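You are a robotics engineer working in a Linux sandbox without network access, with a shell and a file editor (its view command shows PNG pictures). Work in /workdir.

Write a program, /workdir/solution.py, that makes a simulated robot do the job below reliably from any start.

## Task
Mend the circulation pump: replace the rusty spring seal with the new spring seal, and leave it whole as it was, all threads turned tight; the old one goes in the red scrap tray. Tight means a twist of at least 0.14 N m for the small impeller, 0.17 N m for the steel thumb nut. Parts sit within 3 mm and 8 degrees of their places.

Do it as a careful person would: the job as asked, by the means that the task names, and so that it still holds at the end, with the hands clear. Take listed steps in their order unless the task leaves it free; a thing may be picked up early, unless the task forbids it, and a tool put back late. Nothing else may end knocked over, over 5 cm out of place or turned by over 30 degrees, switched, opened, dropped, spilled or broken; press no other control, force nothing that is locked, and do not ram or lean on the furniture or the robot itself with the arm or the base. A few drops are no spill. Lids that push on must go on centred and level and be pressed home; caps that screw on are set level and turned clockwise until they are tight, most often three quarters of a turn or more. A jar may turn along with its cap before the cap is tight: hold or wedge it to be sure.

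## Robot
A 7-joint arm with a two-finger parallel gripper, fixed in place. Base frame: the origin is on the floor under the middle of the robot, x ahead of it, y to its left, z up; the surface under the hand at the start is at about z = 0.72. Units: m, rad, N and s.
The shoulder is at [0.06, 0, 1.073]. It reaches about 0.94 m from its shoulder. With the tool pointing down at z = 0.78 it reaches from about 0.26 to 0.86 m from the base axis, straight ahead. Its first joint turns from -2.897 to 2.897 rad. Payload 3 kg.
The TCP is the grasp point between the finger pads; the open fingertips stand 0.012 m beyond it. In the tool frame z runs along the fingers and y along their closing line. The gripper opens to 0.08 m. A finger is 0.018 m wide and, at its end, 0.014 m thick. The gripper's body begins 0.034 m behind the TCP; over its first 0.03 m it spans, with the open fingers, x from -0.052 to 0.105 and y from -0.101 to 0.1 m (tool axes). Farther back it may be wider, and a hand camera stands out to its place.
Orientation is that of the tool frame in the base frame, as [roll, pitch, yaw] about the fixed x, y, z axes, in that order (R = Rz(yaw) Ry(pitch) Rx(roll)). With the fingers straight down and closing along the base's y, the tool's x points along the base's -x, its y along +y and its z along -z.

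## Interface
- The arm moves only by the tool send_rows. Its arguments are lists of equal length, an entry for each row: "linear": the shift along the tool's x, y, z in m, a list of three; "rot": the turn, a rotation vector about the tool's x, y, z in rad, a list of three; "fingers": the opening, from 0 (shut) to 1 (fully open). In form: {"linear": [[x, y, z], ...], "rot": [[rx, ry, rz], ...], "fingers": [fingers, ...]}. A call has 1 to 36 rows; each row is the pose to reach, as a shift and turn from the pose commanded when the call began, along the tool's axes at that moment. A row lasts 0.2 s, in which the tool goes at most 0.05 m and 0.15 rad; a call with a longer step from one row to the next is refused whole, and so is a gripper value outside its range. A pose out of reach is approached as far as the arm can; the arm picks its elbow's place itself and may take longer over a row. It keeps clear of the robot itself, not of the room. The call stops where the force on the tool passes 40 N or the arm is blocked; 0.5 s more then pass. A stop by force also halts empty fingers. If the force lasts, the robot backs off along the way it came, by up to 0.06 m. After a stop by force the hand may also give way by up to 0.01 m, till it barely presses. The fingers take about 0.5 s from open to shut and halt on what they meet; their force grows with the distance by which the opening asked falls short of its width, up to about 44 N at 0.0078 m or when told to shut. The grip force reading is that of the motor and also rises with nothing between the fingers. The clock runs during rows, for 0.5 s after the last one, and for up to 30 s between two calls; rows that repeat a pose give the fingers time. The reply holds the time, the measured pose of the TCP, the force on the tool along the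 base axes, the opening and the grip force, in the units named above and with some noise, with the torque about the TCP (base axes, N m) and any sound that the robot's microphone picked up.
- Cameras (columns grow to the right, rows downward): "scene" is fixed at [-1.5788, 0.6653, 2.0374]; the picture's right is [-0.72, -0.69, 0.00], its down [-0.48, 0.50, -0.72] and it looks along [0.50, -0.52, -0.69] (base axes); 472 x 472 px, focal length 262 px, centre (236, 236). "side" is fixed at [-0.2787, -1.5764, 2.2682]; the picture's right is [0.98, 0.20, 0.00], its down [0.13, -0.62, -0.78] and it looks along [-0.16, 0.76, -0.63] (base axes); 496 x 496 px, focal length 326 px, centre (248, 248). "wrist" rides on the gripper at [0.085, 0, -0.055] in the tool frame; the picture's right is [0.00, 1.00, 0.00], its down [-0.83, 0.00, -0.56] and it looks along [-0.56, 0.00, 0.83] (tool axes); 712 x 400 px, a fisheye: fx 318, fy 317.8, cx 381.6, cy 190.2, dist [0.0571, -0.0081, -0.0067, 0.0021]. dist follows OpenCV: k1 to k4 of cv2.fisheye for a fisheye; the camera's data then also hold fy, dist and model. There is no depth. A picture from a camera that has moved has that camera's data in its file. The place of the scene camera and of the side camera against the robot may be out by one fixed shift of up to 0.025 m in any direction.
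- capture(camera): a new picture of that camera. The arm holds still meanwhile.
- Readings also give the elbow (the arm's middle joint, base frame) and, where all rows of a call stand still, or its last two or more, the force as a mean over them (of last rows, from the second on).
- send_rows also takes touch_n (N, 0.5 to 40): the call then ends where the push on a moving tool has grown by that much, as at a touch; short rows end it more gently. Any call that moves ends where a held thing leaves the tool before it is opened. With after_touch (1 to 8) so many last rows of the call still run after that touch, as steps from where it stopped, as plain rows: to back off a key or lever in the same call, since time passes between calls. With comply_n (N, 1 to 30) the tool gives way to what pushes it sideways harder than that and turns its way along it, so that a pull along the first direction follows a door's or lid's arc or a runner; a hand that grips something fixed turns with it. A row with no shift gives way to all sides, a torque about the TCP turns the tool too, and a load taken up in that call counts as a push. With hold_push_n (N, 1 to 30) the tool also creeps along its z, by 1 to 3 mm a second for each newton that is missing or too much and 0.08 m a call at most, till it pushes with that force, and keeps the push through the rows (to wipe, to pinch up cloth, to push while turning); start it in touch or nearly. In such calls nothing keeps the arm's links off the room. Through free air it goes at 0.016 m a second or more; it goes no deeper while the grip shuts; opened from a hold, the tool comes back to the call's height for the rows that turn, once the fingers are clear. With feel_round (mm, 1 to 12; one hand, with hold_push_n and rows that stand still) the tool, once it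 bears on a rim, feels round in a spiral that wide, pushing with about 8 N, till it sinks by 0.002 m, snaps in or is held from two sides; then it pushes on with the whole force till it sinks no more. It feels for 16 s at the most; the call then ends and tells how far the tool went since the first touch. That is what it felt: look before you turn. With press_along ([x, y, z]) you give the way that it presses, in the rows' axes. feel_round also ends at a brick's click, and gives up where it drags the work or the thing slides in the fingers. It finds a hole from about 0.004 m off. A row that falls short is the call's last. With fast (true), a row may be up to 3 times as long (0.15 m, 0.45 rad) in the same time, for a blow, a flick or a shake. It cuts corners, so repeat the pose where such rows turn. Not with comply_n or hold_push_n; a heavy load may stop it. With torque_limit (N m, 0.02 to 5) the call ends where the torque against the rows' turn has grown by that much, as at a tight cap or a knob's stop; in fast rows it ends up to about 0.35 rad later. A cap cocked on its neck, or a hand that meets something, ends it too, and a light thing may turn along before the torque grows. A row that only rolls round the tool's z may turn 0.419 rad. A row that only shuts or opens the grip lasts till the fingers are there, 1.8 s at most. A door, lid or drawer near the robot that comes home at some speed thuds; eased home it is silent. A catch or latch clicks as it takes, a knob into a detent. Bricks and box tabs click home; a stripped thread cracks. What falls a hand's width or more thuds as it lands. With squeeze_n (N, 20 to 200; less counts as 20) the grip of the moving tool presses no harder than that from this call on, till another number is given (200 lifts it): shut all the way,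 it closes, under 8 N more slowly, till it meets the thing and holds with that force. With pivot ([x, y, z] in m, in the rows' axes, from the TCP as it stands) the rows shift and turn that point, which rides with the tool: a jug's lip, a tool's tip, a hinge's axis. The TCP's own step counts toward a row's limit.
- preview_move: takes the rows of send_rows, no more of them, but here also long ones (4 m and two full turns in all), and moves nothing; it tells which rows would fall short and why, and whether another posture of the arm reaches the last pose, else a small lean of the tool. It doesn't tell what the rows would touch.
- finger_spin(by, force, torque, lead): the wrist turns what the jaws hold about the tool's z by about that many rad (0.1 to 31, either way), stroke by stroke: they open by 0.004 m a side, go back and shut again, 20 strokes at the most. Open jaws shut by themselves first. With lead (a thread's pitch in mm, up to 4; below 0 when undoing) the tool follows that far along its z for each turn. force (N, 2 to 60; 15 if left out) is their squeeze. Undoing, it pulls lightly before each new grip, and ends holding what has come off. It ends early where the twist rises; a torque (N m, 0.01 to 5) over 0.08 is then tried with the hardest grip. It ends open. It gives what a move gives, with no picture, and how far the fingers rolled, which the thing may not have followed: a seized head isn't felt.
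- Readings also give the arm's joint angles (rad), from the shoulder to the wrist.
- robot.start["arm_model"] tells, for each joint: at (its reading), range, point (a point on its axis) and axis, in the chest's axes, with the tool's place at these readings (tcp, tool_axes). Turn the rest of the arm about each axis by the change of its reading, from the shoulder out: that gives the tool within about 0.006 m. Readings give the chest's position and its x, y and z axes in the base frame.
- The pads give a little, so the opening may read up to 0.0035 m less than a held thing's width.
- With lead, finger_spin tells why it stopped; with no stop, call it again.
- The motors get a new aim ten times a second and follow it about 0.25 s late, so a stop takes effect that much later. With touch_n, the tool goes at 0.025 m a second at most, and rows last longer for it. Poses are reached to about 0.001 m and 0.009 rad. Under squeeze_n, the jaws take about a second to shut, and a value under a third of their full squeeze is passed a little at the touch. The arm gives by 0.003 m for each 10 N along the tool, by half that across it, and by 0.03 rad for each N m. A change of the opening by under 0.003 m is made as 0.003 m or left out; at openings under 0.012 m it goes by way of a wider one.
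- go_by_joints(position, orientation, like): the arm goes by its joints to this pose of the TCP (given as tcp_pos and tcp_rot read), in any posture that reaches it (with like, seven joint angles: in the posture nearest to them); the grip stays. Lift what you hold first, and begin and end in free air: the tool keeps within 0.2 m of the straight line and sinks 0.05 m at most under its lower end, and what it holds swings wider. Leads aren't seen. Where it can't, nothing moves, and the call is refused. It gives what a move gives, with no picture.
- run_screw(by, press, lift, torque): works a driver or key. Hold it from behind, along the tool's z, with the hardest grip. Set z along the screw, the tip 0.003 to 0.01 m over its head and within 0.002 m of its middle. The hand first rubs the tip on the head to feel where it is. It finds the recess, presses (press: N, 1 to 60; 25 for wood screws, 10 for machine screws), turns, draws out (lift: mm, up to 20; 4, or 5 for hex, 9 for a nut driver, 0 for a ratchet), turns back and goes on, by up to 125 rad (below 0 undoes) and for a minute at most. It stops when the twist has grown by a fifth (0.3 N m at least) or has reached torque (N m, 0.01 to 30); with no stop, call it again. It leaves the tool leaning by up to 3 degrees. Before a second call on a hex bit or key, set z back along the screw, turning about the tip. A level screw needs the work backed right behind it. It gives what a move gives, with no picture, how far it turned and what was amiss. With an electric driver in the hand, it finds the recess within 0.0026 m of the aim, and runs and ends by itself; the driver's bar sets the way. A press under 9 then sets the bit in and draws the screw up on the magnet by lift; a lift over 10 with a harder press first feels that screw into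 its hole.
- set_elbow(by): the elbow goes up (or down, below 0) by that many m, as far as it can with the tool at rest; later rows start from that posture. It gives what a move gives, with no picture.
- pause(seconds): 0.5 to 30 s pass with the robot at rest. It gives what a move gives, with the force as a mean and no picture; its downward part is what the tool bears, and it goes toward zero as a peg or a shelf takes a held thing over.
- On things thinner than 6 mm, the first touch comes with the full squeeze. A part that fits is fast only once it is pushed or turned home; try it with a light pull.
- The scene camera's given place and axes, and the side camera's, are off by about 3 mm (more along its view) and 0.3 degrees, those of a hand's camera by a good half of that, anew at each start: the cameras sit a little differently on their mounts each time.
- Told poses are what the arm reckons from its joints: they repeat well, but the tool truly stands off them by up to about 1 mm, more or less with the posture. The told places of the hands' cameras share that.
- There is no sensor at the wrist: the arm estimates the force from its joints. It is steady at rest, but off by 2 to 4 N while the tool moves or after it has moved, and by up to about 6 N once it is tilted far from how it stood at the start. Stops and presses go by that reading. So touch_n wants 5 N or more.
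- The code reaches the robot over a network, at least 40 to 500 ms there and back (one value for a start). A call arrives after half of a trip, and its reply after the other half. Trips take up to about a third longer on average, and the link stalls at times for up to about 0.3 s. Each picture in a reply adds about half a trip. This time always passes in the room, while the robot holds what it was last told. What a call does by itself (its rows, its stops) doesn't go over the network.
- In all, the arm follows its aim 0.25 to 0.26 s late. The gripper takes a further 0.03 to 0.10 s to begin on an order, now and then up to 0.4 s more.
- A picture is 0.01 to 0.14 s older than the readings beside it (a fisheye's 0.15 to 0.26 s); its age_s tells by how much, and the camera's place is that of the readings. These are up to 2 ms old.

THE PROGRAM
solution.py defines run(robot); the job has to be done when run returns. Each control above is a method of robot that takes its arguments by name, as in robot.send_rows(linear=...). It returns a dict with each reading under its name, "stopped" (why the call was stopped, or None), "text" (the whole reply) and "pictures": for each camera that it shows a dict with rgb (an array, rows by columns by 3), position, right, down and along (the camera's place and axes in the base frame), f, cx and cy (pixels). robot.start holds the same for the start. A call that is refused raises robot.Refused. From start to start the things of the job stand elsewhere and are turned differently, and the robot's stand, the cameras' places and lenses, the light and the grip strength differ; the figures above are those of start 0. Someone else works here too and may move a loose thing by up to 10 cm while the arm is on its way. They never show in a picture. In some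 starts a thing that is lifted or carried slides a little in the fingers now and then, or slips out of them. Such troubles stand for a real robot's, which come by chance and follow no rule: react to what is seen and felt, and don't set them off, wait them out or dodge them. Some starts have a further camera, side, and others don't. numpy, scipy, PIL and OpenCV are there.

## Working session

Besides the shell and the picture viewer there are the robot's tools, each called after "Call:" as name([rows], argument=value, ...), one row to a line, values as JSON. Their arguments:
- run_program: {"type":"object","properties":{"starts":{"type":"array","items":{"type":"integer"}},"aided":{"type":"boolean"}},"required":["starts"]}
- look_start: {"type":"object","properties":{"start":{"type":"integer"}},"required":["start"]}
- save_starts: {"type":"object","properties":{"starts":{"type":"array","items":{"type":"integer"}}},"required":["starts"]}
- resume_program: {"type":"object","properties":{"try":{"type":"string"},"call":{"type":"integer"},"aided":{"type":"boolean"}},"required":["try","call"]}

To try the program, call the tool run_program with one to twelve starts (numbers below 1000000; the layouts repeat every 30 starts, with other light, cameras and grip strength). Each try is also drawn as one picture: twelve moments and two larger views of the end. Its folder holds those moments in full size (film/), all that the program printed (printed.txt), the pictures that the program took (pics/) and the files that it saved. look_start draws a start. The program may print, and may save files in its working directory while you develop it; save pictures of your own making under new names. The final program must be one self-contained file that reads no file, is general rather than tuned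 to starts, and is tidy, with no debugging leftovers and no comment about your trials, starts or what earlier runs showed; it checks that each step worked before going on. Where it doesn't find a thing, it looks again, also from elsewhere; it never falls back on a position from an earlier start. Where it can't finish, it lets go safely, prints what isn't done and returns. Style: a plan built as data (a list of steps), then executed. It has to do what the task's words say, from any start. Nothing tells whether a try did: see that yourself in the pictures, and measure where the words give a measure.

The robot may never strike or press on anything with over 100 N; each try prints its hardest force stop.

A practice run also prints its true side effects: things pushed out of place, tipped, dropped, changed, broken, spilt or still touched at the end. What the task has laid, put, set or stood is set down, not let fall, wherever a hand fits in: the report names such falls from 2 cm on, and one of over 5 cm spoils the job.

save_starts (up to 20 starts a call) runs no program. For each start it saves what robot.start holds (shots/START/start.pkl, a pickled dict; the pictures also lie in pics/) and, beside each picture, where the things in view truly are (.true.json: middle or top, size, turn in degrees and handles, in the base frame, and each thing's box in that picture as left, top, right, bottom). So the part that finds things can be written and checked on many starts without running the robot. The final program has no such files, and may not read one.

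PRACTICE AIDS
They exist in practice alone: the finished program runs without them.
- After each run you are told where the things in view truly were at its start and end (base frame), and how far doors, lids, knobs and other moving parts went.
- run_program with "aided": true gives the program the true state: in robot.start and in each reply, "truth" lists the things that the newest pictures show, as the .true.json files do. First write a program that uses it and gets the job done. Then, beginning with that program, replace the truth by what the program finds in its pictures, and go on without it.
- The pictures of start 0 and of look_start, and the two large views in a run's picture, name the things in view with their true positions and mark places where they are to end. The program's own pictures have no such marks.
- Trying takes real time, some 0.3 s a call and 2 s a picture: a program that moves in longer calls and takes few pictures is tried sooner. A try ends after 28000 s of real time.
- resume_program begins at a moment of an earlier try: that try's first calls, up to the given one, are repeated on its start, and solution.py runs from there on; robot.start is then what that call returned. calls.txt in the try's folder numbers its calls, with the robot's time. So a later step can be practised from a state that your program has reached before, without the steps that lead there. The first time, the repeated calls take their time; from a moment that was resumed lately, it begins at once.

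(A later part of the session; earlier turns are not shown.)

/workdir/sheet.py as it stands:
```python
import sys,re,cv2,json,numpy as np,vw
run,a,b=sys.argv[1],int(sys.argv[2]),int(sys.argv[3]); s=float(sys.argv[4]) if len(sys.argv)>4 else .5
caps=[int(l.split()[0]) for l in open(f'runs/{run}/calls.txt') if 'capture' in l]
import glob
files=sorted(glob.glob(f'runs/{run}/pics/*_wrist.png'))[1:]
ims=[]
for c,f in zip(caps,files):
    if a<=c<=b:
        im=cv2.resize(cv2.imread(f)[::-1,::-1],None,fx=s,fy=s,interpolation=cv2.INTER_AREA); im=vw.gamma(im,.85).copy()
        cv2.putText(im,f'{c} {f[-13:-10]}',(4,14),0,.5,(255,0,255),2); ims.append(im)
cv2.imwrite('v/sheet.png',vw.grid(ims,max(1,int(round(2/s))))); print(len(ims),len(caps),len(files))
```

Call:
run_program(starts=[188,189,190,191,192,193,194,195,196,197,198,199])

```text
start 188: the program ran to its end; ended at 1098 s after 533 calls; force stops 0; side effects: none; picture: runs/058_start188/film.png
truly, at the start (base frame, m): new spring seal middle [0.517, 0.608, 0.728], turned 128.0 degrees; small pump housing middle [0.588, 0.418, 0.828], turned -45.0 degrees; steel thumb nut middle [0.631, 0.462, 0.847], turned -45.0 degrees; steel thumb nut middle [0.533, 0.431, 0.847], turned -45.0 degrees; steel thumb nut middle [0.601, 0.364, 0.847], turned -45.0 degrees; red scrap tray top [0.412, 0.528, 0.724], turned 101.0 degrees
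truly, at the end (base frame, m): wear ring middle [0.591, 0.42, 0.832], turned 138.0 degrees; small pump housing middle [0.588, 0.418, 0.828], turned -45.0 degrees; small impeller middle [0.59, 0.421, 0.823], turned -104.0 degrees; steel thumb nut middle [0.631, 0.462, 0.847], turned 142.0 degrees; steel thumb nut middle [0.533, 0.431, 0.847], turned -92.0 degrees; steel thumb nut middle [0.601, 0.364, 0.847], turned 122.0 degrees; rusty spring seal middle [0.412, 0.527, 0.732], turned -45.0 degrees; red scrap tray top [0.412, 0.528, 0.724], turned 101.0 degrees; red scrap tray middle [0.412, 0.528, 0.735], turned 101.0 degrees; pump leaflet middle [0.663, 0.693, 0.853], turned -35.0 degrees
The pump is mended, and the rusty seal is in the scrap tray.

start 189: the program ran to its end; ended at 1213 s after 578 calls; force stops 0; side effects: none; picture: runs/058_start189/film.png
truly, at the start (base frame, m): new spring seal middle [0.502, 0.605, 0.728], turned 160.0 degrees; small pump housing middle [0.588, 0.418, 0.828], turned -45.0 degrees; steel thumb nut middle [0.631, 0.462, 0.847], turned -45.0 degrees; steel thumb nut middle [0.533, 0.431, 0.847], turned -45.0 degrees; steel thumb nut middle [0.601, 0.364, 0.847], turned -45.0 degrees; red scrap tray top [0.391, 0.675, 0.724], turned 88.0 degrees
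truly, at the end (base frame, m): wear ring middle [0.59, 0.421, 0.832], turned 132.0 degrees; small pump housing middle [0.588, 0.419, 0.828], turned -45.0 degrees; small impeller middle [0.59, 0.421, 0.823], turned 21.0 degrees; steel thumb nut middle [0.631, 0.462, 0.847], turned -143.0 degrees; steel thumb nut middle [0.533, 0.431, 0.847], turned -172.0 degrees; steel thumb nut middle [0.601, 0.364, 0.847], turned 123.0 degrees; rusty spring seal middle [0.39, 0.675, 0.732], turned -60.0 degrees; red scrap tray top [0.391, 0.675, 0.724], turned 88.0 degrees; red scrap tray middle [0.391, 0.675, 0.735], turned 88.0 degrees; pump leaflet middle [0.571, 0.796, 0.853], turned -45.0 degrees
put on left nut: the part has left the fingers
The pump is mended, and the rusty seal is in the scrap tray.

start 190: the program ran to its end; ended at 1405 s after 563 calls; force stops 0; side effects: none; picture: runs/058_start190/film.png
truly, at the start (base frame, m): new spring seal middle [0.367, 0.522, 0.728], turned 87.0 degrees; small pump housing middle [0.482, 0.383, 0.828], turned -45.0 degrees; steel thumb nut middle [0.525, 0.426, 0.847], turned -45.0 degrees; steel thumb nut middle [0.427, 0.395, 0.847], turned -45.0 degrees; steel thumb nut middle [0.495, 0.328, 0.847], turned -45.0 degrees; red scrap tray top [0.261, 0.668, 0.724], turned -170.0 degrees; red scrap tray middle [0.261, 0.668, 0.735], turned -170.0 degrees; pump leaflet middle [0.522, 0.715, 0.853], turned -51.0 degrees
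truly, at the end (base frame, m): wear ring middle [0.485, 0.386, 0.832], turned 121.0 degrees; small pump housing middle [0.482, 0.383, 0.828], turned -45.0 degrees; small impeller middle [0.484, 0.385, 0.823], turned 25.0 degrees; steel thumb nut middle [0.525, 0.426, 0.847], turned -49.0 degrees; steel thumb nut middle [0.427, 0.395, 0.847], turned -21.0 degrees; steel thumb nut middle [0.495, 0.328, 0.847], turned 141.0 degrees; rusty spring seal middle [0.261, 0.669, 0.732], turned -30.0 degrees; red scrap tray top [0.261, 0.668, 0.724], turned -170.0 degrees; pump leaflet middle [0.522, 0.715, 0.853], turned -51.0 degrees; red scrap tray middle [0.261, 0.668, 0.735], turned -170.0 degrees
park rear nut: the part has left the fingers
The pump is mended, and the rusty seal is in the scrap tray.

start 191: the program ran to its end; ended at 1287 s after 542 calls; force stops 0; side effects: none; picture: runs/058_start191/film.png
truly, at the start (base frame, m): new spring seal middle [0.368, 0.42, 0.728], turned -12.0 degrees; small pump housing middle [0.553, 0.383, 0.828], turned -45.0 degrees; steel thumb nut middle [0.596, 0.426, 0.847], turned -45.0 degrees; steel thumb nut middle [0.498, 0.395, 0.847], turned -45.0 degrees; steel thumb nut middle [0.565, 0.328, 0.847], turned -45.0 degrees; red scrap tray top [0.393, 0.615, 0.724], turned -40.0 degrees; red scrap tray middle [0.393, 0.615, 0.735], turned -40.0 degrees
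truly, at the end (base frame, m): wear ring middle [0.555, 0.385, 0.832], turned 129.0 degrees; small pump housing middle [0.553, 0.383, 0.828], turned -45.0 degrees; small impeller middle [0.555, 0.385, 0.823], turned 6.0 degrees; steel thumb nut middle [0.596, 0.426, 0.847], turned 124.0 degrees; steel thumb nut middle [0.498, 0.395, 0.847], turned -73.0 degrees; steel thumb nut middle [0.565, 0.328, 0.847], turned 141.0 degrees; rusty spring seal middle [0.395, 0.616, 0.732], turned -45.0 degrees; red scrap tray top [0.393, 0.615, 0.724], turned -40.0 degrees; pump leaflet middle [0.618, 0.701, 0.853], turned -45.0 degrees; red scrap tray middle [0.393, 0.615, 0.735], turned -40.0 degrees
The pump is mended, and the rusty seal is in the scrap tray.

start 192: the program ran to its end; ended at 1200 s after 531 calls; force stops 0; side effects: none; picture: runs/058_start192/film.png
truly, at the start (base frame, m): new spring seal middle [0.609, 0.498, 0.728], turned 111.0 degrees; small pump housing middle [0.623, 0.312, 0.828], turned -45.0 degrees; steel thumb nut middle [0.667, 0.356, 0.847], turned -45.0 degrees; steel thumb nut middle [0.569, 0.325, 0.847], turned -45.0 degrees; steel thumb nut middle [0.636, 0.257, 0.847], turned -45.0 degrees; red scrap tray top [0.476, 0.579, 0.724], turned 8.0 degrees
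truly, at the end (base frame, m): wear ring middle [0.626, 0.314, 0.832], turned 140.0 degrees; small pump housing middle [0.624, 0.312, 0.828], turned -45.0 degrees; small impeller middle [0.626, 0.315, 0.823], turned -136.0 degrees; steel thumb nut middle [0.667, 0.356, 0.847], turned 122.0 degrees; steel thumb nut middle [0.569, 0.325, 0.847], turned -122.0 degrees; steel thumb nut middle [0.636, 0.257, 0.847], turned 122.0 degrees; rusty spring seal middle [0.476, 0.579, 0.732], turned -30.0 degrees; red scrap tray top [0.476, 0.579, 0.724], turned 8.0 degrees; red scrap tray middle [0.476, 0.579, 0.735], turned 8.0 degrees; pump leaflet middle [0.649, 0.682, 0.853], turned -44.0 degrees
The pump is mended, and the rusty seal is in the scrap tray.

start 193: the program ran to its end; ended at 1266 s after 539 calls; force stops 0; side effects: none; picture: runs/058_start193/film.png
truly, at the start (base frame, m): new spring seal middle [0.606, 0.527, 0.728], turned 63.0 degrees; small pump housing middle [0.623, 0.383, 0.828], turned -45.0 degrees; steel thumb nut middle [0.667, 0.426, 0.847], turned -45.0 degrees; steel thumb nut middle [0.569, 0.395, 0.847], turned -45.0 degrees; steel thumb nut middle [0.636, 0.328, 0.847], turned -45.0 degrees; red scrap tray top [0.482, 0.621, 0.724], turned -90.0 degrees; red scrap tray middle [0.482, 0.621, 0.735], turned -90.0 degrees
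truly, at the end (base frame, m): wear ring middle [0.626, 0.386, 0.832], turned 134.0 degrees; small pump housing middle [0.623, 0.384, 0.828], turned -45.0 degrees; small impeller middle [0.626, 0.385, 0.823], turned 8.0 degrees; steel thumb nut middle [0.667, 0.426, 0.847], turned 139.0 degrees; steel thumb nut middle [0.569, 0.395, 0.847], turned -67.0 degrees; steel thumb nut middle [0.636, 0.328, 0.847], turned 130.0 degrees; rusty spring seal middle [0.483, 0.621, 0.732], turned -45.0 degrees; red scrap tray top [0.483, 0.621, 0.724], turned -90.0 degrees; red scrap tray middle [0.483, 0.621, 0.735], turned -90.0 degrees; pump leaflet middle [0.653, 0.758, 0.853], turned -45.0 degrees
The pump is mended, and the rusty seal is in the scrap tray.

start 194: the program ran to its end; ended at 1243 s after 530 calls; force stops 0; side effects: none; picture: runs/058_start194/film.png
truly, at the start (base frame, m): new spring seal middle [0.133, 0.667, 0.728], turned -94.0 degrees; wear ring middle [0.22, 0.565, 0.832], turned 0.0 degrees; small pump housing middle [0.22, 0.562, 0.828], turned 0.0 degrees; small impeller middle [0.22, 0.565, 0.823], turned 0.0 degrees; steel thumb nut middle [0.22, 0.623, 0.847], turned 0.0 degrees; steel thumb nut middle [0.172, 0.532, 0.847], turned 0.0 degrees; steel thumb nut middle [0.268, 0.532, 0.847], turned 0.0 degrees; red scrap tray top [0.058, 0.489, 0.724], turned -14.0 degrees
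truly, at the end (base frame, m): new spring seal middle [0.22, 0.565, 0.799], turned -95.0 degrees; wear ring middle [0.22, 0.565, 0.832], turned -172.0 degrees; small pump housing middle [0.22, 0.562, 0.828], turned 0.0 degrees; small impeller middle [0.22, 0.565, 0.823], turned -92.0 degrees; steel thumb nut middle [0.22, 0.623, 0.847], turned 162.0 degrees; steel thumb nut middle [0.172, 0.532, 0.847], turned -94.0 degrees; steel thumb nut middle [0.268, 0.532, 0.847], turned -169.0 degrees; rusty spring seal middle [0.058, 0.49, 0.732], turned 0.0 degrees; red scrap tray top [0.058, 0.489, 0.724], turned -14.0 degrees; red scrap tray middle [0.058, 0.489, 0.735], turned -14.0 degrees; pump leaflet middle [0.041, 0.832, 0.853], turned -2.0 degrees
The pump is mended, and the rusty seal is in the scrap tray.

start 195: the program ran to its end; ended at 1308 s after 560 calls; force stops 0; side effects: none; picture: runs/058_start195/film.png
truly, at the start (base frame, m): new spring seal middle [0.444, 0.358, 0.728], turned 125.0 degrees; small pump housing middle [0.553, 0.312, 0.828], turned -45.0 degrees; steel thumb nut middle [0.596, 0.356, 0.847], turned -45.0 degrees; steel thumb nut middle [0.498, 0.325, 0.847], turned -45.0 degrees; steel thumb nut middle [0.565, 0.257, 0.847], turned -45.0 degrees; red scrap tray top [0.419, 0.571, 0.724], turned -162.0 degrees
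truly, at the end (base frame, m): wear ring middle [0.555, 0.315, 0.832], turned 129.0 degrees; small pump housing middle [0.553, 0.312, 0.828], turned -45.0 degrees; small impeller middle [0.555, 0.315, 0.823], turned 6.0 degrees; steel thumb nut middle [0.596, 0.356, 0.847], turned 117.0 degrees; steel thumb nut middle [0.498, 0.325, 0.847], turned -151.0 degrees; steel thumb nut middle [0.565, 0.257, 0.847], turned 141.0 degrees; rusty spring seal middle [0.42, 0.572, 0.732], turned -15.0 degrees; red scrap tray top [0.42, 0.571, 0.724], turned -162.0 degrees; red scrap tray middle [0.42, 0.571, 0.735], turned -162.0 degrees; pump leaflet middle [0.6, 0.657, 0.853], turned -45.0 degrees
The pump is mended, and the rusty seal is in the scrap tray.

start 196: the program ran to its end; ended at 1279 s after 563 calls; force stops 0; side effects: none; picture: runs/058_start196/film.png
truly, at the start (base frame, m): new spring seal middle [0.475, 0.538, 0.728], turned 49.0 degrees; small pump housing middle [0.659, 0.418, 0.828], turned -45.0 degrees; steel thumb nut middle [0.702, 0.462, 0.847], turned -45.0 degrees; steel thumb nut middle [0.604, 0.431, 0.847], turned -45.0 degrees; steel thumb nut middle [0.671, 0.363, 0.847], turned -45.0 degrees; red scrap tray top [0.371, 0.653, 0.724], turned 91.0 degrees
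truly, at the end (base frame, m): wear ring middle [0.662, 0.421, 0.832], turned 135.0 degrees; small pump housing middle [0.659, 0.419, 0.828], turned -45.0 degrees; small impeller middle [0.661, 0.421, 0.823], turned 8.0 degrees; steel thumb nut middle [0.702, 0.462, 0.847], turned 127.0 degrees; steel thumb nut middle [0.604, 0.431, 0.847], turned -85.0 degrees; steel thumb nut middle [0.671, 0.363, 0.847], turned 142.0 degrees; rusty spring seal middle [0.371, 0.653, 0.732], turned -60.0 degrees; red scrap tray top [0.371, 0.653, 0.724], turned 91.0 degrees; pump leaflet middle [0.692, 0.773, 0.853], turned -45.0 degrees; red scrap tray middle [0.371, 0.653, 0.735], turned 91.0 degrees
The pump is mended, and the rusty seal is in the scrap tray.

start 197: the program ran to its end; ended at 1159 s after 550 calls; force stops 0; side effects: none; picture: runs/058_start197/film.png
truly, at the start (base frame, m): new spring seal middle [0.551, 0.473, 0.728], turned 119.0 degrees; small pump housing middle [0.588, 0.277, 0.828], turned -45.0 degrees; steel thumb nut middle [0.631, 0.32, 0.847], turned -45.0 degrees; steel thumb nut middle [0.533, 0.289, 0.847], turned -45.0 degrees; steel thumb nut middle [0.601, 0.222, 0.847], turned -45.0 degrees; red scrap tray top [0.354, 0.54, 0.724], turned -107.0 degrees
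truly, at the end (base frame, m): wear ring middle [0.59, 0.279, 0.832], turned 163.0 degrees; small pump housing middle [0.589, 0.277, 0.828], turned -45.0 degrees; small impeller middle [0.59, 0.279, 0.823], turned -100.0 degrees; steel thumb nut middle [0.631, 0.32, 0.847], turned 127.0 degrees; steel thumb nut middle [0.533, 0.289, 0.847], turned -84.0 degrees; steel thumb nut middle [0.601, 0.222, 0.847], turned 161.0 degrees; rusty spring seal middle [0.355, 0.538, 0.732], turned -75.0 degrees; red scrap tray top [0.354, 0.54, 0.724], turned -107.0 degrees; pump leaflet middle [0.612, 0.637, 0.853], turned -46.0 degrees; red scrap tray middle [0.354, 0.54, 0.735], turned -107.0 degrees
The pump is mended, and the rusty seal is in the scrap tray.

start 198: the program ran to its end; ended at 1463 s after 435 calls; force stops 0; side effects: we nut1 on the floor; picture: runs/058_start198/film.png
truly, at the start (base frame, m): new spring seal middle [0.359, 0.473, 0.728], turned -115.0 degrees; small pump housing middle [0.553, 0.383, 0.828], turned -45.0 degrees; steel thumb nut middle [0.596, 0.426, 0.847], turned -45.0 degrees; steel thumb nut middle [0.498, 0.395, 0.847], turned -45.0 degrees; steel thumb nut middle [0.565, 0.328, 0.847], turned -45.0 degrees; red scrap tray top [0.387, 0.65, 0.724], turned -48.0 degrees
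truly, at the end (base frame, m): wear ring middle [0.555, 0.386, 0.832], turned 127.0 degrees; small pump housing middle [0.553, 0.383, 0.828], turned -45.0 degrees; small impeller middle [0.555, 0.385, 0.823], turned 15.0 degrees; steel thumb nut middle [0.482, 0.522, 0.726], turned 157.0 degrees; steel thumb nut middle [0.669, 0.318, 0.726], turned 65.0 degrees; rusty spring seal middle [0.388, 0.65, 0.732], turned -45.0 degrees; red scrap tray top [0.387, 0.65, 0.724], turned -49.0 degrees; pump leaflet middle [0.605, 0.686, 0.853], turned -49.0 degrees; red scrap tray middle [0.387, 0.65, 0.735], turned -49.0 degrees
park left nut: the part has left the fingers
put on left nut: a part is not to be seen on the table
put on left nut: a part is not to be seen on the table
put on left nut: a part is not to be seen on the table
put on left nut: a part is not to be seen on the table
put on left nut: a part is not to be seen on the table
put on left nut: a part is not to be seen on the table
Not done: put on left nut; put on right nut; put on rear nut; tighten left nut; tighten right nut; tighten rear nut; scrap rusty seal; withdraw

start 199: the program ran to its end; ended at 1318 s after 553 calls; force stops 0; side effects: none; picture: runs/058_start199/film.png
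truly, at the start (base frame, m): new spring seal middle [0.386, 0.36, 0.728], turned -136.0 degrees; small pump housing middle [0.588, 0.277, 0.828], turned -45.0 degrees; steel thumb nut middle [0.632, 0.32, 0.847], turned -45.0 degrees; steel thumb nut middle [0.533, 0.289, 0.847], turned -45.0 degrees; steel thumb nut middle [0.601, 0.222, 0.847], turned -45.0 degrees; red scrap tray top [0.276, 0.58, 0.724], turned -45.0 degrees
truly, at the end (base frame, m): wear ring middle [0.59, 0.279, 0.832], turned 141.0 degrees; small pump housing middle [0.589, 0.277, 0.828], turned -45.0 degrees; small impeller middle [0.59, 0.279, 0.823], turned -5.0 degrees; steel thumb nut middle [0.632, 0.32, 0.847], turned 118.0 degrees; steel thumb nut middle [0.533, 0.289, 0.847], turned -68.0 degrees; steel thumb nut middle [0.601, 0.222, 0.847], turned 150.0 degrees; rusty spring seal middle [0.276, 0.581, 0.732], turned 30.0 degrees; red scrap tray top [0.276, 0.58, 0.724], turned -45.0 degrees; pump leaflet middle [0.65, 0.611, 0.853], turned -43.0 degrees
The pump is mended, and the rusty seal is in the scrap tray.
```

```bash
cd /workdir; for d in runs/058_*; do echo "$d $(grep -c capture $d/calls.txt) $(tail -1 $d/calls.txt)"; done
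```

```text
runs/058_start188 45 533 1097.9 s capture
runs/058_start189 56 578 1213.2 s capture
runs/058_start190 55 563 1405.1 s capture
runs/058_start191 44 542 1286.6 s capture
runs/058_start192 45 531 1199.5 s capture
runs/058_start193 45 539 1265.3 s capture
runs/058_start194 45 530 1242.4 s capture
runs/058_start195 51 560 1307.3 s capture
runs/058_start196 52 563 1279.0 s capture
runs/058_start197 48 550 1158.5 s capture
runs/058_start198 76 435 1462.7 s send_rows
runs/058_start199 49 553 1317.8 s capture
```

```bash
cd /workdir; sed -n 38,75p runs/058_start198/calls.txt | awk '{printf "%s | ", $0} END {print ""}'; python3 sheet.py 058_start198 1 105 0.5
```

```text
38 89.2 s send_rows | 39 92.5 s send_rows | 40 96.2 s send_rows | 41 97.2 s send_rows | 42 99.3 s send_rows | 43 100.7 s send_rows | 44 102.3 s send_rows | 45 103.4 s send_rows | 46 104.6 s send_rows | 47 105.7 s send_rows | 48 106.8 s send_rows | 49 108.1 s send_rows | 50 111.4 s send_rows | 51 112.5 s send_rows | 52 116.2 s send_rows | 53 119.5 s send_rows | 54 119.7 s capture | 55 134.2 s send_rows | 56 134.3 s capture | 57 148.8 s send_rows | 58 149.0 s capture | 59 165.1 s send_rows | 60 165.3 s capture | 61 181.5 s send_rows | 62 181.7 s capture | 63 200.0 s send_rows | 64 200.3 s capture | 65 216.3 s send_rows | 66 216.5 s capture | 67 233.4 s send_rows | 68 234.4 s send_rows | 69 235.6 s send_rows | 70 237.5 s send_rows | 71 241.2 s send_rows | 72 244.5 s send_rows | 73 248.1 s send_rows | 74 251.3 s send_rows | 75 254.9 s send_rows | 
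15 76 76
```

View /workdir/v/sheet.png

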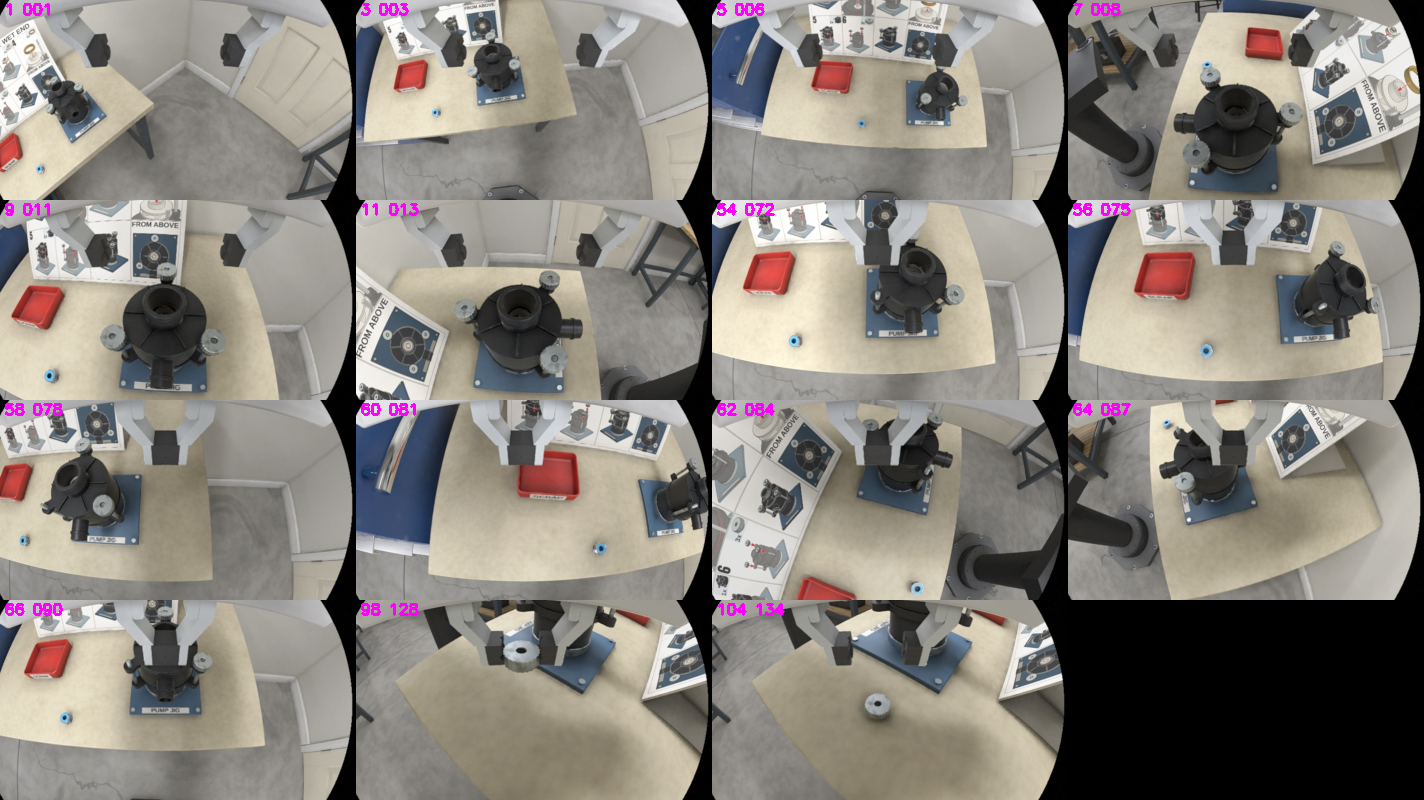

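```bash
cd /workdir && cmp solution.py final_058.py && echo same && wc -l solution.py && ls && ls src && python3 -m py_compile solution.py && echo compiled
```

```text
same
1562 solution.py
base.py
build.sh
dev_wrap.py
e1.py
ed.py
ex1.py
ex10.py
ex11.py
ex12.py
ex13.py
ex14.py
ex15.py
ex16.py
ex17.py
ex18.py
ex19.py
ex2.py
ex3.py
ex4.py
ex5.py
ex6.py
ex7.py
ex8.py
ex9.py
final_032.py
final_035.py
final_052.py
final_053.py
final_056.py
final_058.py
fp.pkl
layouts.txt
lg.sh
mounts.pkl
pics
post.pkl
probe.py
probe2.py
runs
scores.pkl
sheet.py
shots
sl.sh
solution.py
src
src_018
src_022
src_023
src_027
src_029
src_030
src_031
src_032
src_035
src_046
src_049
src_052
src_053
src_056
src_058
start0
summ.py
summ2.py
t1.py
t10.py
t11.py
t12.py
t13.py
t14.py
t15.py
t16.py
t17.py
t18.py
t19.py
t2.py
t20.py
t21.py
t22.py
t23.py
t24.py
t25.py
t26.py
t27.py
t28.py
t29.py
t3.py
t30.py
t31.py
t32.py
t33.py
t34.py
t35.py
t36.py
t37.py
t38.py
t4.py
t40.py
t41.py
t41_0.txt
t41_1.txt
t42.py
t43.py
t43.txt
t44.py
t44a.txt
t44b.txt
t45.py
t46.py
t47.py
t48.py
t49.py
t5.py
t50.py
t51.py
t52.py
t53.py
t54.py
t55.py
t6.py
t7.py
t8.py
t9.py
t_common.py
v
vw.py
a_model.py
b_vision.py
c_bench.py
d_arm.py
e_mechanic.py
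f_plan.py
compiled
```

Call:
run_program(starts=[200,201,202,203,204,205,206,207,208,209,210,211])

```text
start 200: the program ran to its end; ended at 1154 s after 548 calls; force stops 0; side effects: none; picture: runs/059_start200/film.png
truly, at the start (base frame, m): new spring seal middle [0.366, 0.478, 0.728], turned 20.0 degrees; small pump housing middle [0.623, 0.312, 0.828], turned -45.0 degrees; steel thumb nut middle [0.667, 0.356, 0.847], turned -45.0 degrees; steel thumb nut middle [0.569, 0.325, 0.847], turned -45.0 degrees; steel thumb nut middle [0.636, 0.257, 0.847], turned -45.0 degrees; red scrap tray top [0.545, 0.458, 0.724], turned 62.0 degrees
truly, at the end (base frame, m): wear ring middle [0.626, 0.315, 0.832], turned 134.0 degrees; small pump housing middle [0.624, 0.312, 0.828], turned -45.0 degrees; small impeller middle [0.626, 0.315, 0.823], turned -173.0 degrees; steel thumb nut middle [0.667, 0.356, 0.847], turned 119.0 degrees; steel thumb nut middle [0.569, 0.325, 0.847], turned -100.0 degrees; steel thumb nut middle [0.636, 0.257, 0.847], turned 128.0 degrees; rusty spring seal middle [0.544, 0.459, 0.732], turned 90.0 degrees; red scrap tray top [0.545, 0.458, 0.724], turned 62.0 degrees; red scrap tray middle [0.545, 0.458, 0.735], turned 62.0 degrees; pump leaflet middle [0.63, 0.674, 0.853], turned -44.0 degrees
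The pump is mended, and the rusty seal is in the scrap tray.

start 201: the program ran to its end; ended at 1272 s after 538 calls; force stops 0; side effects: none; picture: runs/059_start201/film.png
truly, at the start (base frame, m): new spring seal middle [0.517, 0.46, 0.728], turned 151.0 degrees; small pump housing middle [0.588, 0.277, 0.828], turned -45.0 degrees; steel thumb nut middle [0.632, 0.32, 0.847], turned -45.0 degrees; steel thumb nut middle [0.533, 0.289, 0.847], turned -45.0 degrees; steel thumb nut middle [0.601, 0.222, 0.847], turned -45.0 degrees; red scrap tray top [0.268, 0.51, 0.724], turned 105.0 degrees
truly, at the end (base frame, m): wear ring middle [0.591, 0.279, 0.832], turned 139.0 degrees; small pump housing middle [0.589, 0.277, 0.828], turned -45.0 degrees; small impeller middle [0.59, 0.279, 0.823], turned 19.0 degrees; steel thumb nut middle [0.632, 0.32, 0.847], turned 127.0 degrees; steel thumb nut middle [0.533, 0.289, 0.847], turned -82.0 degrees; steel thumb nut middle [0.601, 0.222, 0.847], turned 119.0 degrees; rusty spring seal middle [0.267, 0.509, 0.732], turned 75.0 degrees; red scrap tray top [0.268, 0.51, 0.724], turned 105.0 degrees; pump leaflet middle [0.665, 0.602, 0.853], turned -45.0 degrees
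The pump is mended, and the rusty seal is in the scrap tray.

start 202: the program ran to its end; ended at 1208 s after 529 calls; force stops 0; side effects: none; picture: runs/059_start202/film.png
truly, at the start (base frame, m): new spring seal middle [0.43, 0.404, 0.728], turned 98.0 degrees; small pump housing middle [0.588, 0.277, 0.828], turned -45.0 degrees; steel thumb nut middle [0.632, 0.32, 0.847], turned -45.0 degrees; steel thumb nut middle [0.533, 0.289, 0.847], turned -45.0 degrees; steel thumb nut middle [0.601, 0.222, 0.847], turned -45.0 degrees; red scrap tray top [0.384, 0.566, 0.724], turned -51.0 degrees; red scrap tray middle [0.384, 0.566, 0.735], turned -51.0 degrees
truly, at the end (base frame, m): wear ring middle [0.59, 0.279, 0.832], turned 179.0 degrees; small pump housing middle [0.589, 0.277, 0.828], turned -45.0 degrees; small impeller middle [0.59, 0.279, 0.823], turned -7.0 degrees; steel thumb nut middle [0.632, 0.32, 0.847], turned -149.0 degrees; steel thumb nut middle [0.533, 0.289, 0.847], turned -151.0 degrees; steel thumb nut middle [0.601, 0.222, 0.847], turned 157.0 degrees; rusty spring seal middle [0.385, 0.567, 0.732], turned -45.0 degrees; red scrap tray top [0.384, 0.566, 0.724], turned -51.0 degrees; pump leaflet middle [0.683, 0.524, 0.853], turned -42.0 degrees; red scrap tray middle [0.384, 0.566, 0.735], turned -51.0 degrees
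The pump is mended, and the rusty seal is in the scrap tray.

start 203: the program ran to its end; ended at 1263 s after 534 calls; force stops 0; side effects: none; picture: runs/059_start203/film.png
truly, at the start (base frame, m): new spring seal middle [0.193, 0.602, 0.728], turned -154.0 degrees; small pump housing middle [0.517, 0.418, 0.828], turned -45.0 degrees; small impeller middle [0.52, 0.421, 0.823], turned -45.0 degrees; steel thumb nut middle [0.561, 0.462, 0.847], turned -45.0 degrees; steel thumb nut middle [0.463, 0.431, 0.847], turned -45.0 degrees; steel thumb nut middle [0.53, 0.364, 0.847], turned -45.0 degrees; red scrap tray top [0.329, 0.636, 0.724], turned -105.0 degrees
truly, at the end (base frame, m): wear ring middle [0.52, 0.421, 0.832], turned -134.0 degrees; small pump housing middle [0.518, 0.419, 0.828], turned -45.0 degrees; small impeller middle [0.52, 0.421, 0.823], turned 11.0 degrees; steel thumb nut middle [0.561, 0.462, 0.847], turned 122.0 degrees; steel thumb nut middle [0.463, 0.431, 0.847], turned -89.0 degrees; steel thumb nut middle [0.53, 0.364, 0.847], turned 134.0 degrees; rusty spring seal middle [0.329, 0.637, 0.732], turned -105.0 degrees; red scrap tray top [0.329, 0.636, 0.724], turned -105.0 degrees; red scrap tray middle [0.329, 0.636, 0.735], turned -105.0 degrees; pump leaflet middle [0.499, 0.818, 0.853], turned -43.0 degrees
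park wear ring: the part has left the fingers
The pump is mended, and the rusty seal is in the scrap tray.

start 204: the program ran to its end; ended at 1277 s after 547 calls; force stops 0; side effects: none; picture: runs/059_start204/film.png
truly, at the start (base frame, m): new spring seal middle [0.408, 0.409, 0.728], turned 59.0 degrees; small pump housing middle [0.588, 0.277, 0.828], turned -45.0 degrees; steel thumb nut middle [0.632, 0.32, 0.847], turned -45.0 degrees; steel thumb nut middle [0.533, 0.289, 0.847], turned -45.0 degrees; red scrap tray top [0.477, 0.481, 0.724], turned -44.0 degrees; red scrap tray middle [0.477, 0.481, 0.735], turned -44.0 degrees
truly, at the end (base frame, m): wear ring middle [0.591, 0.279, 0.832], turned 145.0 degrees; small pump housing middle [0.589, 0.277, 0.828], turned -45.0 degrees; small impeller middle [0.59, 0.279, 0.823], turned -8.0 degrees; steel thumb nut middle [0.632, 0.32, 0.847], turned -77.0 degrees; steel thumb nut middle [0.533, 0.289, 0.847], turned -158.0 degrees; steel thumb nut middle [0.601, 0.222, 0.847], turned 156.0 degrees; rusty spring seal middle [0.478, 0.481, 0.732], turned -45.0 degrees; red scrap tray top [0.477, 0.481, 0.724], turned -44.0 degrees; red scrap tray middle [0.477, 0.481, 0.735], turned -44.0 degrees; pump leaflet middle [0.629, 0.597, 0.853], turned -47.0 degrees
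park rear nut: the part has left the fingers
put on left nut: the part has left the fingers
The pump is mended, and the rusty seal is in the scrap tray.

start 205: the program ran to its end; ended at 1089 s after 550 calls; force stops 0; side effects: none; picture: runs/059_start205/film.png
truly, at the start (base frame, m): new spring seal middle [0.387, 0.509, 0.728], turned -124.0 degrees; small pump housing middle [0.553, 0.453, 0.828], turned -45.0 degrees; small impeller middle [0.555, 0.456, 0.823], turned -45.0 degrees; steel thumb nut middle [0.596, 0.497, 0.847], turned -45.0 degrees; steel thumb nut middle [0.498, 0.466, 0.847], turned -45.0 degrees; steel thumb nut middle [0.565, 0.399, 0.847], turned -45.0 degrees; red scrap tray top [0.417, 0.665, 0.724], turned -78.0 degrees
truly, at the end (base frame, m): wear ring middle [0.555, 0.456, 0.832], turned 125.0 degrees; small pump housing middle [0.553, 0.454, 0.828], turned -45.0 degrees; small impeller middle [0.555, 0.456, 0.823], turned 122.0 degrees; steel thumb nut middle [0.596, 0.497, 0.847], turned 146.0 degrees; steel thumb nut middle [0.498, 0.466, 0.847], turned -98.0 degrees; steel thumb nut middle [0.565, 0.399, 0.847], turned 127.0 degrees; rusty spring seal middle [0.419, 0.666, 0.732], turned -45.0 degrees; red scrap tray top [0.417, 0.665, 0.724], turned -78.0 degrees; pump leaflet middle [0.642, 0.735, 0.853], turned -48.0 degrees; red scrap tray middle [0.417, 0.665, 0.735], turned -78.0 degrees
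put on wear ring: there is no room for the hand
The pump is mended, and the rusty seal is in the scrap tray.

start 206: the program ran to its end; ended at 1155 s after 569 calls; force stops 0; side effects: none; picture: runs/059_start206/film.png
truly, at the start (base frame, m): new spring seal middle [0.65, 0.306, 0.728], turned -51.0 degrees; small pump housing middle [0.588, 0.206, 0.828], turned -45.0 degrees; small impeller middle [0.59, 0.208, 0.823], turned -45.0 degrees; steel thumb nut middle [0.631, 0.249, 0.847], turned -45.0 degrees; steel thumb nut middle [0.533, 0.219, 0.847], turned -45.0 degrees; steel thumb nut middle [0.601, 0.151, 0.847], turned -45.0 degrees; red scrap tray top [0.382, 0.474, 0.724], turned -107.0 degrees; red scrap tray middle [0.382, 0.474, 0.735], turned -107.0 degrees; pump leaflet middle [0.589, 0.569, 0.853], turned -42.0 degrees
truly, at the end (base frame, m): new spring seal middle [0.591, 0.208, 0.799], turned -35.0 degrees; wear ring middle [0.59, 0.208, 0.832], turned 38.0 degrees; small pump housing middle [0.588, 0.207, 0.828], turned -45.0 degrees; small impeller middle [0.59, 0.208, 0.823], turned -67.0 degrees; steel thumb nut middle [0.631, 0.249, 0.847], turned 126.0 degrees; steel thumb nut middle [0.533, 0.219, 0.847], turned -101.0 degrees; steel thumb nut middle [0.601, 0.151, 0.847], turned 134.0 degrees; rusty spring seal middle [0.382, 0.475, 0.732], turned 99.0 degrees; red scrap tray top [0.382, 0.474, 0.724], turned -107.0 degrees; pump leaflet middle [0.589, 0.569, 0.853], turned -42.0 degrees; red scrap tray middle [0.382, 0.474, 0.735], turned -107.0 degrees
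put on wear ring: the part has left the fingers
The pump is mended, and the rusty seal is in the scrap tray.

start 207: the program ran to its end; ended at 1136 s after 531 calls; force stops 0; side effects: none; picture: runs/059_start207/film.png
truly, at the start (base frame, m): new spring seal middle [0.374, 0.549, 0.728], turned 97.0 degrees; small pump housing middle [0.659, 0.347, 0.828], turned -45.0 degrees; small impeller middle [0.661, 0.35, 0.823], turned -45.0 degrees; steel thumb nut middle [0.702, 0.391, 0.847], turned -45.0 degrees; steel thumb nut middle [0.604, 0.36, 0.847], turned -45.0 degrees; steel thumb nut middle [0.671, 0.293, 0.847], turned -45.0 degrees; red scrap tray top [0.503, 0.498, 0.724], turned -112.0 degrees
truly, at the end (base frame, m): new spring seal middle [0.661, 0.35, 0.799], turned 97.0 degrees; wear ring middle [0.661, 0.35, 0.832], turned -107.0 degrees; small pump housing middle [0.659, 0.348, 0.828], turned -45.0 degrees; small impeller middle [0.661, 0.35, 0.823], turned -53.0 degrees; steel thumb nut middle [0.702, 0.391, 0.847], turned 146.0 degrees; steel thumb nut middle [0.604, 0.36, 0.847], turned 89.0 degrees; steel thumb nut middle [0.671, 0.293, 0.847], turned 157.0 degrees; rusty spring seal middle [0.503, 0.499, 0.732], turned -75.0 degrees; red scrap tray top [0.503, 0.499, 0.724], turned -112.0 degrees; red scrap tray middle [0.503, 0.499, 0.735], turned -112.0 degrees; pump leaflet middle [0.738, 0.642, 0.853], turned -39.0 degrees
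The pump is mended, and the rusty seal is in the scrap tray.

start 208: the program ran to its end; ended at 1132 s after 520 calls; force stops 0; side effects: none; picture: runs/059_start208/film.png
truly, at the start (base frame, m): new spring seal middle [0.335, 0.514, 0.728], turned -156.0 degrees; small pump housing middle [0.482, 0.312, 0.828], turned -45.0 degrees; steel thumb nut middle [0.525, 0.356, 0.847], turned -45.0 degrees; steel thumb nut middle [0.427, 0.325, 0.847], turned -45.0 degrees; red scrap tray top [0.178, 0.541, 0.724], turned 147.0 degrees; red scrap tray middle [0.178, 0.541, 0.735], turned 147.0 degrees
truly, at the end (base frame, m): wear ring middle [0.485, 0.315, 0.832], turned 123.0 degrees; small pump housing middle [0.483, 0.312, 0.828], turned -45.0 degrees; small impeller middle [0.484, 0.315, 0.823], turned -162.0 degrees; steel thumb nut middle [0.525, 0.356, 0.847], turned 109.0 degrees; steel thumb nut middle [0.427, 0.325, 0.847], turned 85.0 degrees; steel thumb nut middle [0.494, 0.257, 0.847], turned -161.0 degrees; rusty spring seal middle [0.178, 0.541, 0.732], turned -45.0 degrees; red scrap tray top [0.178, 0.541, 0.724], turned 147.0 degrees; pump leaflet middle [0.467, 0.615, 0.853], turned -42.0 degrees
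The pump is mended, and the rusty seal is in the scrap tray.

start 209: the program ran to its end; ended at 1229 s after 541 calls; force stops 0; side effects: none; picture: runs/059_start209/film.png
truly, at the start (base frame, m): new spring seal middle [0.487, 0.293, 0.728], turned -153.0 degrees; small pump housing middle [0.623, 0.241, 0.828], turned -45.0 degrees; steel thumb nut middle [0.667, 0.285, 0.847], turned -45.0 degrees; steel thumb nut middle [0.569, 0.254, 0.847], turned -45.0 degrees; steel thumb nut middle [0.636, 0.187, 0.847], turned -45.0 degrees; red scrap tray top [0.477, 0.51, 0.724], turned 10.0 degrees
truly, at the end (base frame, m): wear ring middle [0.626, 0.244, 0.832], turned 156.0 degrees; small pump housing middle [0.624, 0.242, 0.828], turned -45.0 degrees; small impeller middle [0.626, 0.244, 0.823], turned -13.0 degrees; steel thumb nut middle [0.667, 0.285, 0.847], turned 41.0 degrees; steel thumb nut middle [0.569, 0.254, 0.847], turned -167.0 degrees; steel thumb nut middle [0.636, 0.187, 0.847], turned 154.0 degrees; rusty spring seal middle [0.477, 0.511, 0.732], turned -30.0 degrees; red scrap tray top [0.477, 0.511, 0.724], turned 10.0 degrees; pump leaflet middle [0.666, 0.59, 0.853], turned -45.0 degrees; red scrap tray middle [0.477, 0.511, 0.735], turned 10.0 degrees
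The pump is mended, and the rusty seal is in the scrap tray.

start 210: the program ran to its end; ended at 1128 s after 539 calls; force stops 1, the hardest at 40 N; side effects: none; picture: runs/059_start210/film.png
truly, at the start (base frame, m): new spring seal middle [0.347, 0.446, 0.728], turned 7.0 degrees; small pump housing middle [0.553, 0.241, 0.828], turned -45.0 degrees; small impeller middle [0.555, 0.244, 0.823], turned -45.0 degrees; steel thumb nut middle [0.596, 0.285, 0.847], turned -45.0 degrees; steel thumb nut middle [0.498, 0.254, 0.847], turned -45.0 degrees; steel thumb nut middle [0.565, 0.187, 0.847], turned -45.0 degrees; red scrap tray top [0.265, 0.503, 0.724], turned 46.0 degrees; pump leaflet middle [0.63, 0.465, 0.853], turned -49.0 degrees
truly, at the end (base frame, m): wear ring middle [0.555, 0.244, 0.832], turned 128.0 degrees; small pump housing middle [0.553, 0.242, 0.828], turned -45.0 degrees; small impeller middle [0.555, 0.244, 0.823], turned -149.0 degrees; steel thumb nut middle [0.596, 0.285, 0.847], turned 130.0 degrees; steel thumb nut middle [0.498, 0.254, 0.847], turned -19.0 degrees; steel thumb nut middle [0.565, 0.187, 0.847], turned -176.0 degrees; rusty spring seal middle [0.267, 0.504, 0.732], turned 23.0 degrees; red scrap tray top [0.265, 0.503, 0.724], turned 46.0 degrees; pump leaflet middle [0.63, 0.465, 0.853], turned -49.0 degrees
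put on housing: stopped in row 1: the force on the tool passed its limit at 40 N (the readings are from after the stop); the commanded pose is now the measured one
The pump is mended, and the rusty seal is in the scrap tray.

start 211: the program ran to its end; ended at 1212 s after 533 calls; force stops 0; side effects: none; picture: runs/059_start211/film.png
truly, at the start (base frame, m): new spring seal middle [0.299, 0.527, 0.728], turned 41.0 degrees; small pump housing middle [0.517, 0.418, 0.828], turned -45.0 degrees; small impeller middle [0.52, 0.421, 0.823], turned -45.0 degrees; steel thumb nut middle [0.561, 0.462, 0.847], turned -45.0 degrees; steel thumb nut middle [0.463, 0.431, 0.847], turned -45.0 degrees; steel thumb nut middle [0.53, 0.364, 0.847], turned -45.0 degrees; red scrap tray top [0.205, 0.721, 0.724], turned -45.0 degrees
truly, at the end (base frame, m): wear ring middle [0.52, 0.421, 0.832], turned 122.0 degrees; small pump housing middle [0.518, 0.419, 0.828], turned -45.0 degrees; small impeller middle [0.52, 0.421, 0.823], turned -102.0 degrees; steel thumb nut middle [0.561, 0.462, 0.847], turned 129.0 degrees; steel thumb nut middle [0.463, 0.431, 0.847], turned -88.0 degrees; steel thumb nut middle [0.53, 0.364, 0.847], turned 137.0 degrees; rusty spring seal middle [0.204, 0.722, 0.732], turned 30.0 degrees; red scrap tray top [0.205, 0.722, 0.724], turned -45.0 degrees; pump leaflet middle [0.617, 0.67, 0.853], turned -44.0 degrees
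The pump is mended, and the rusty seal is in the scrap tray.
```

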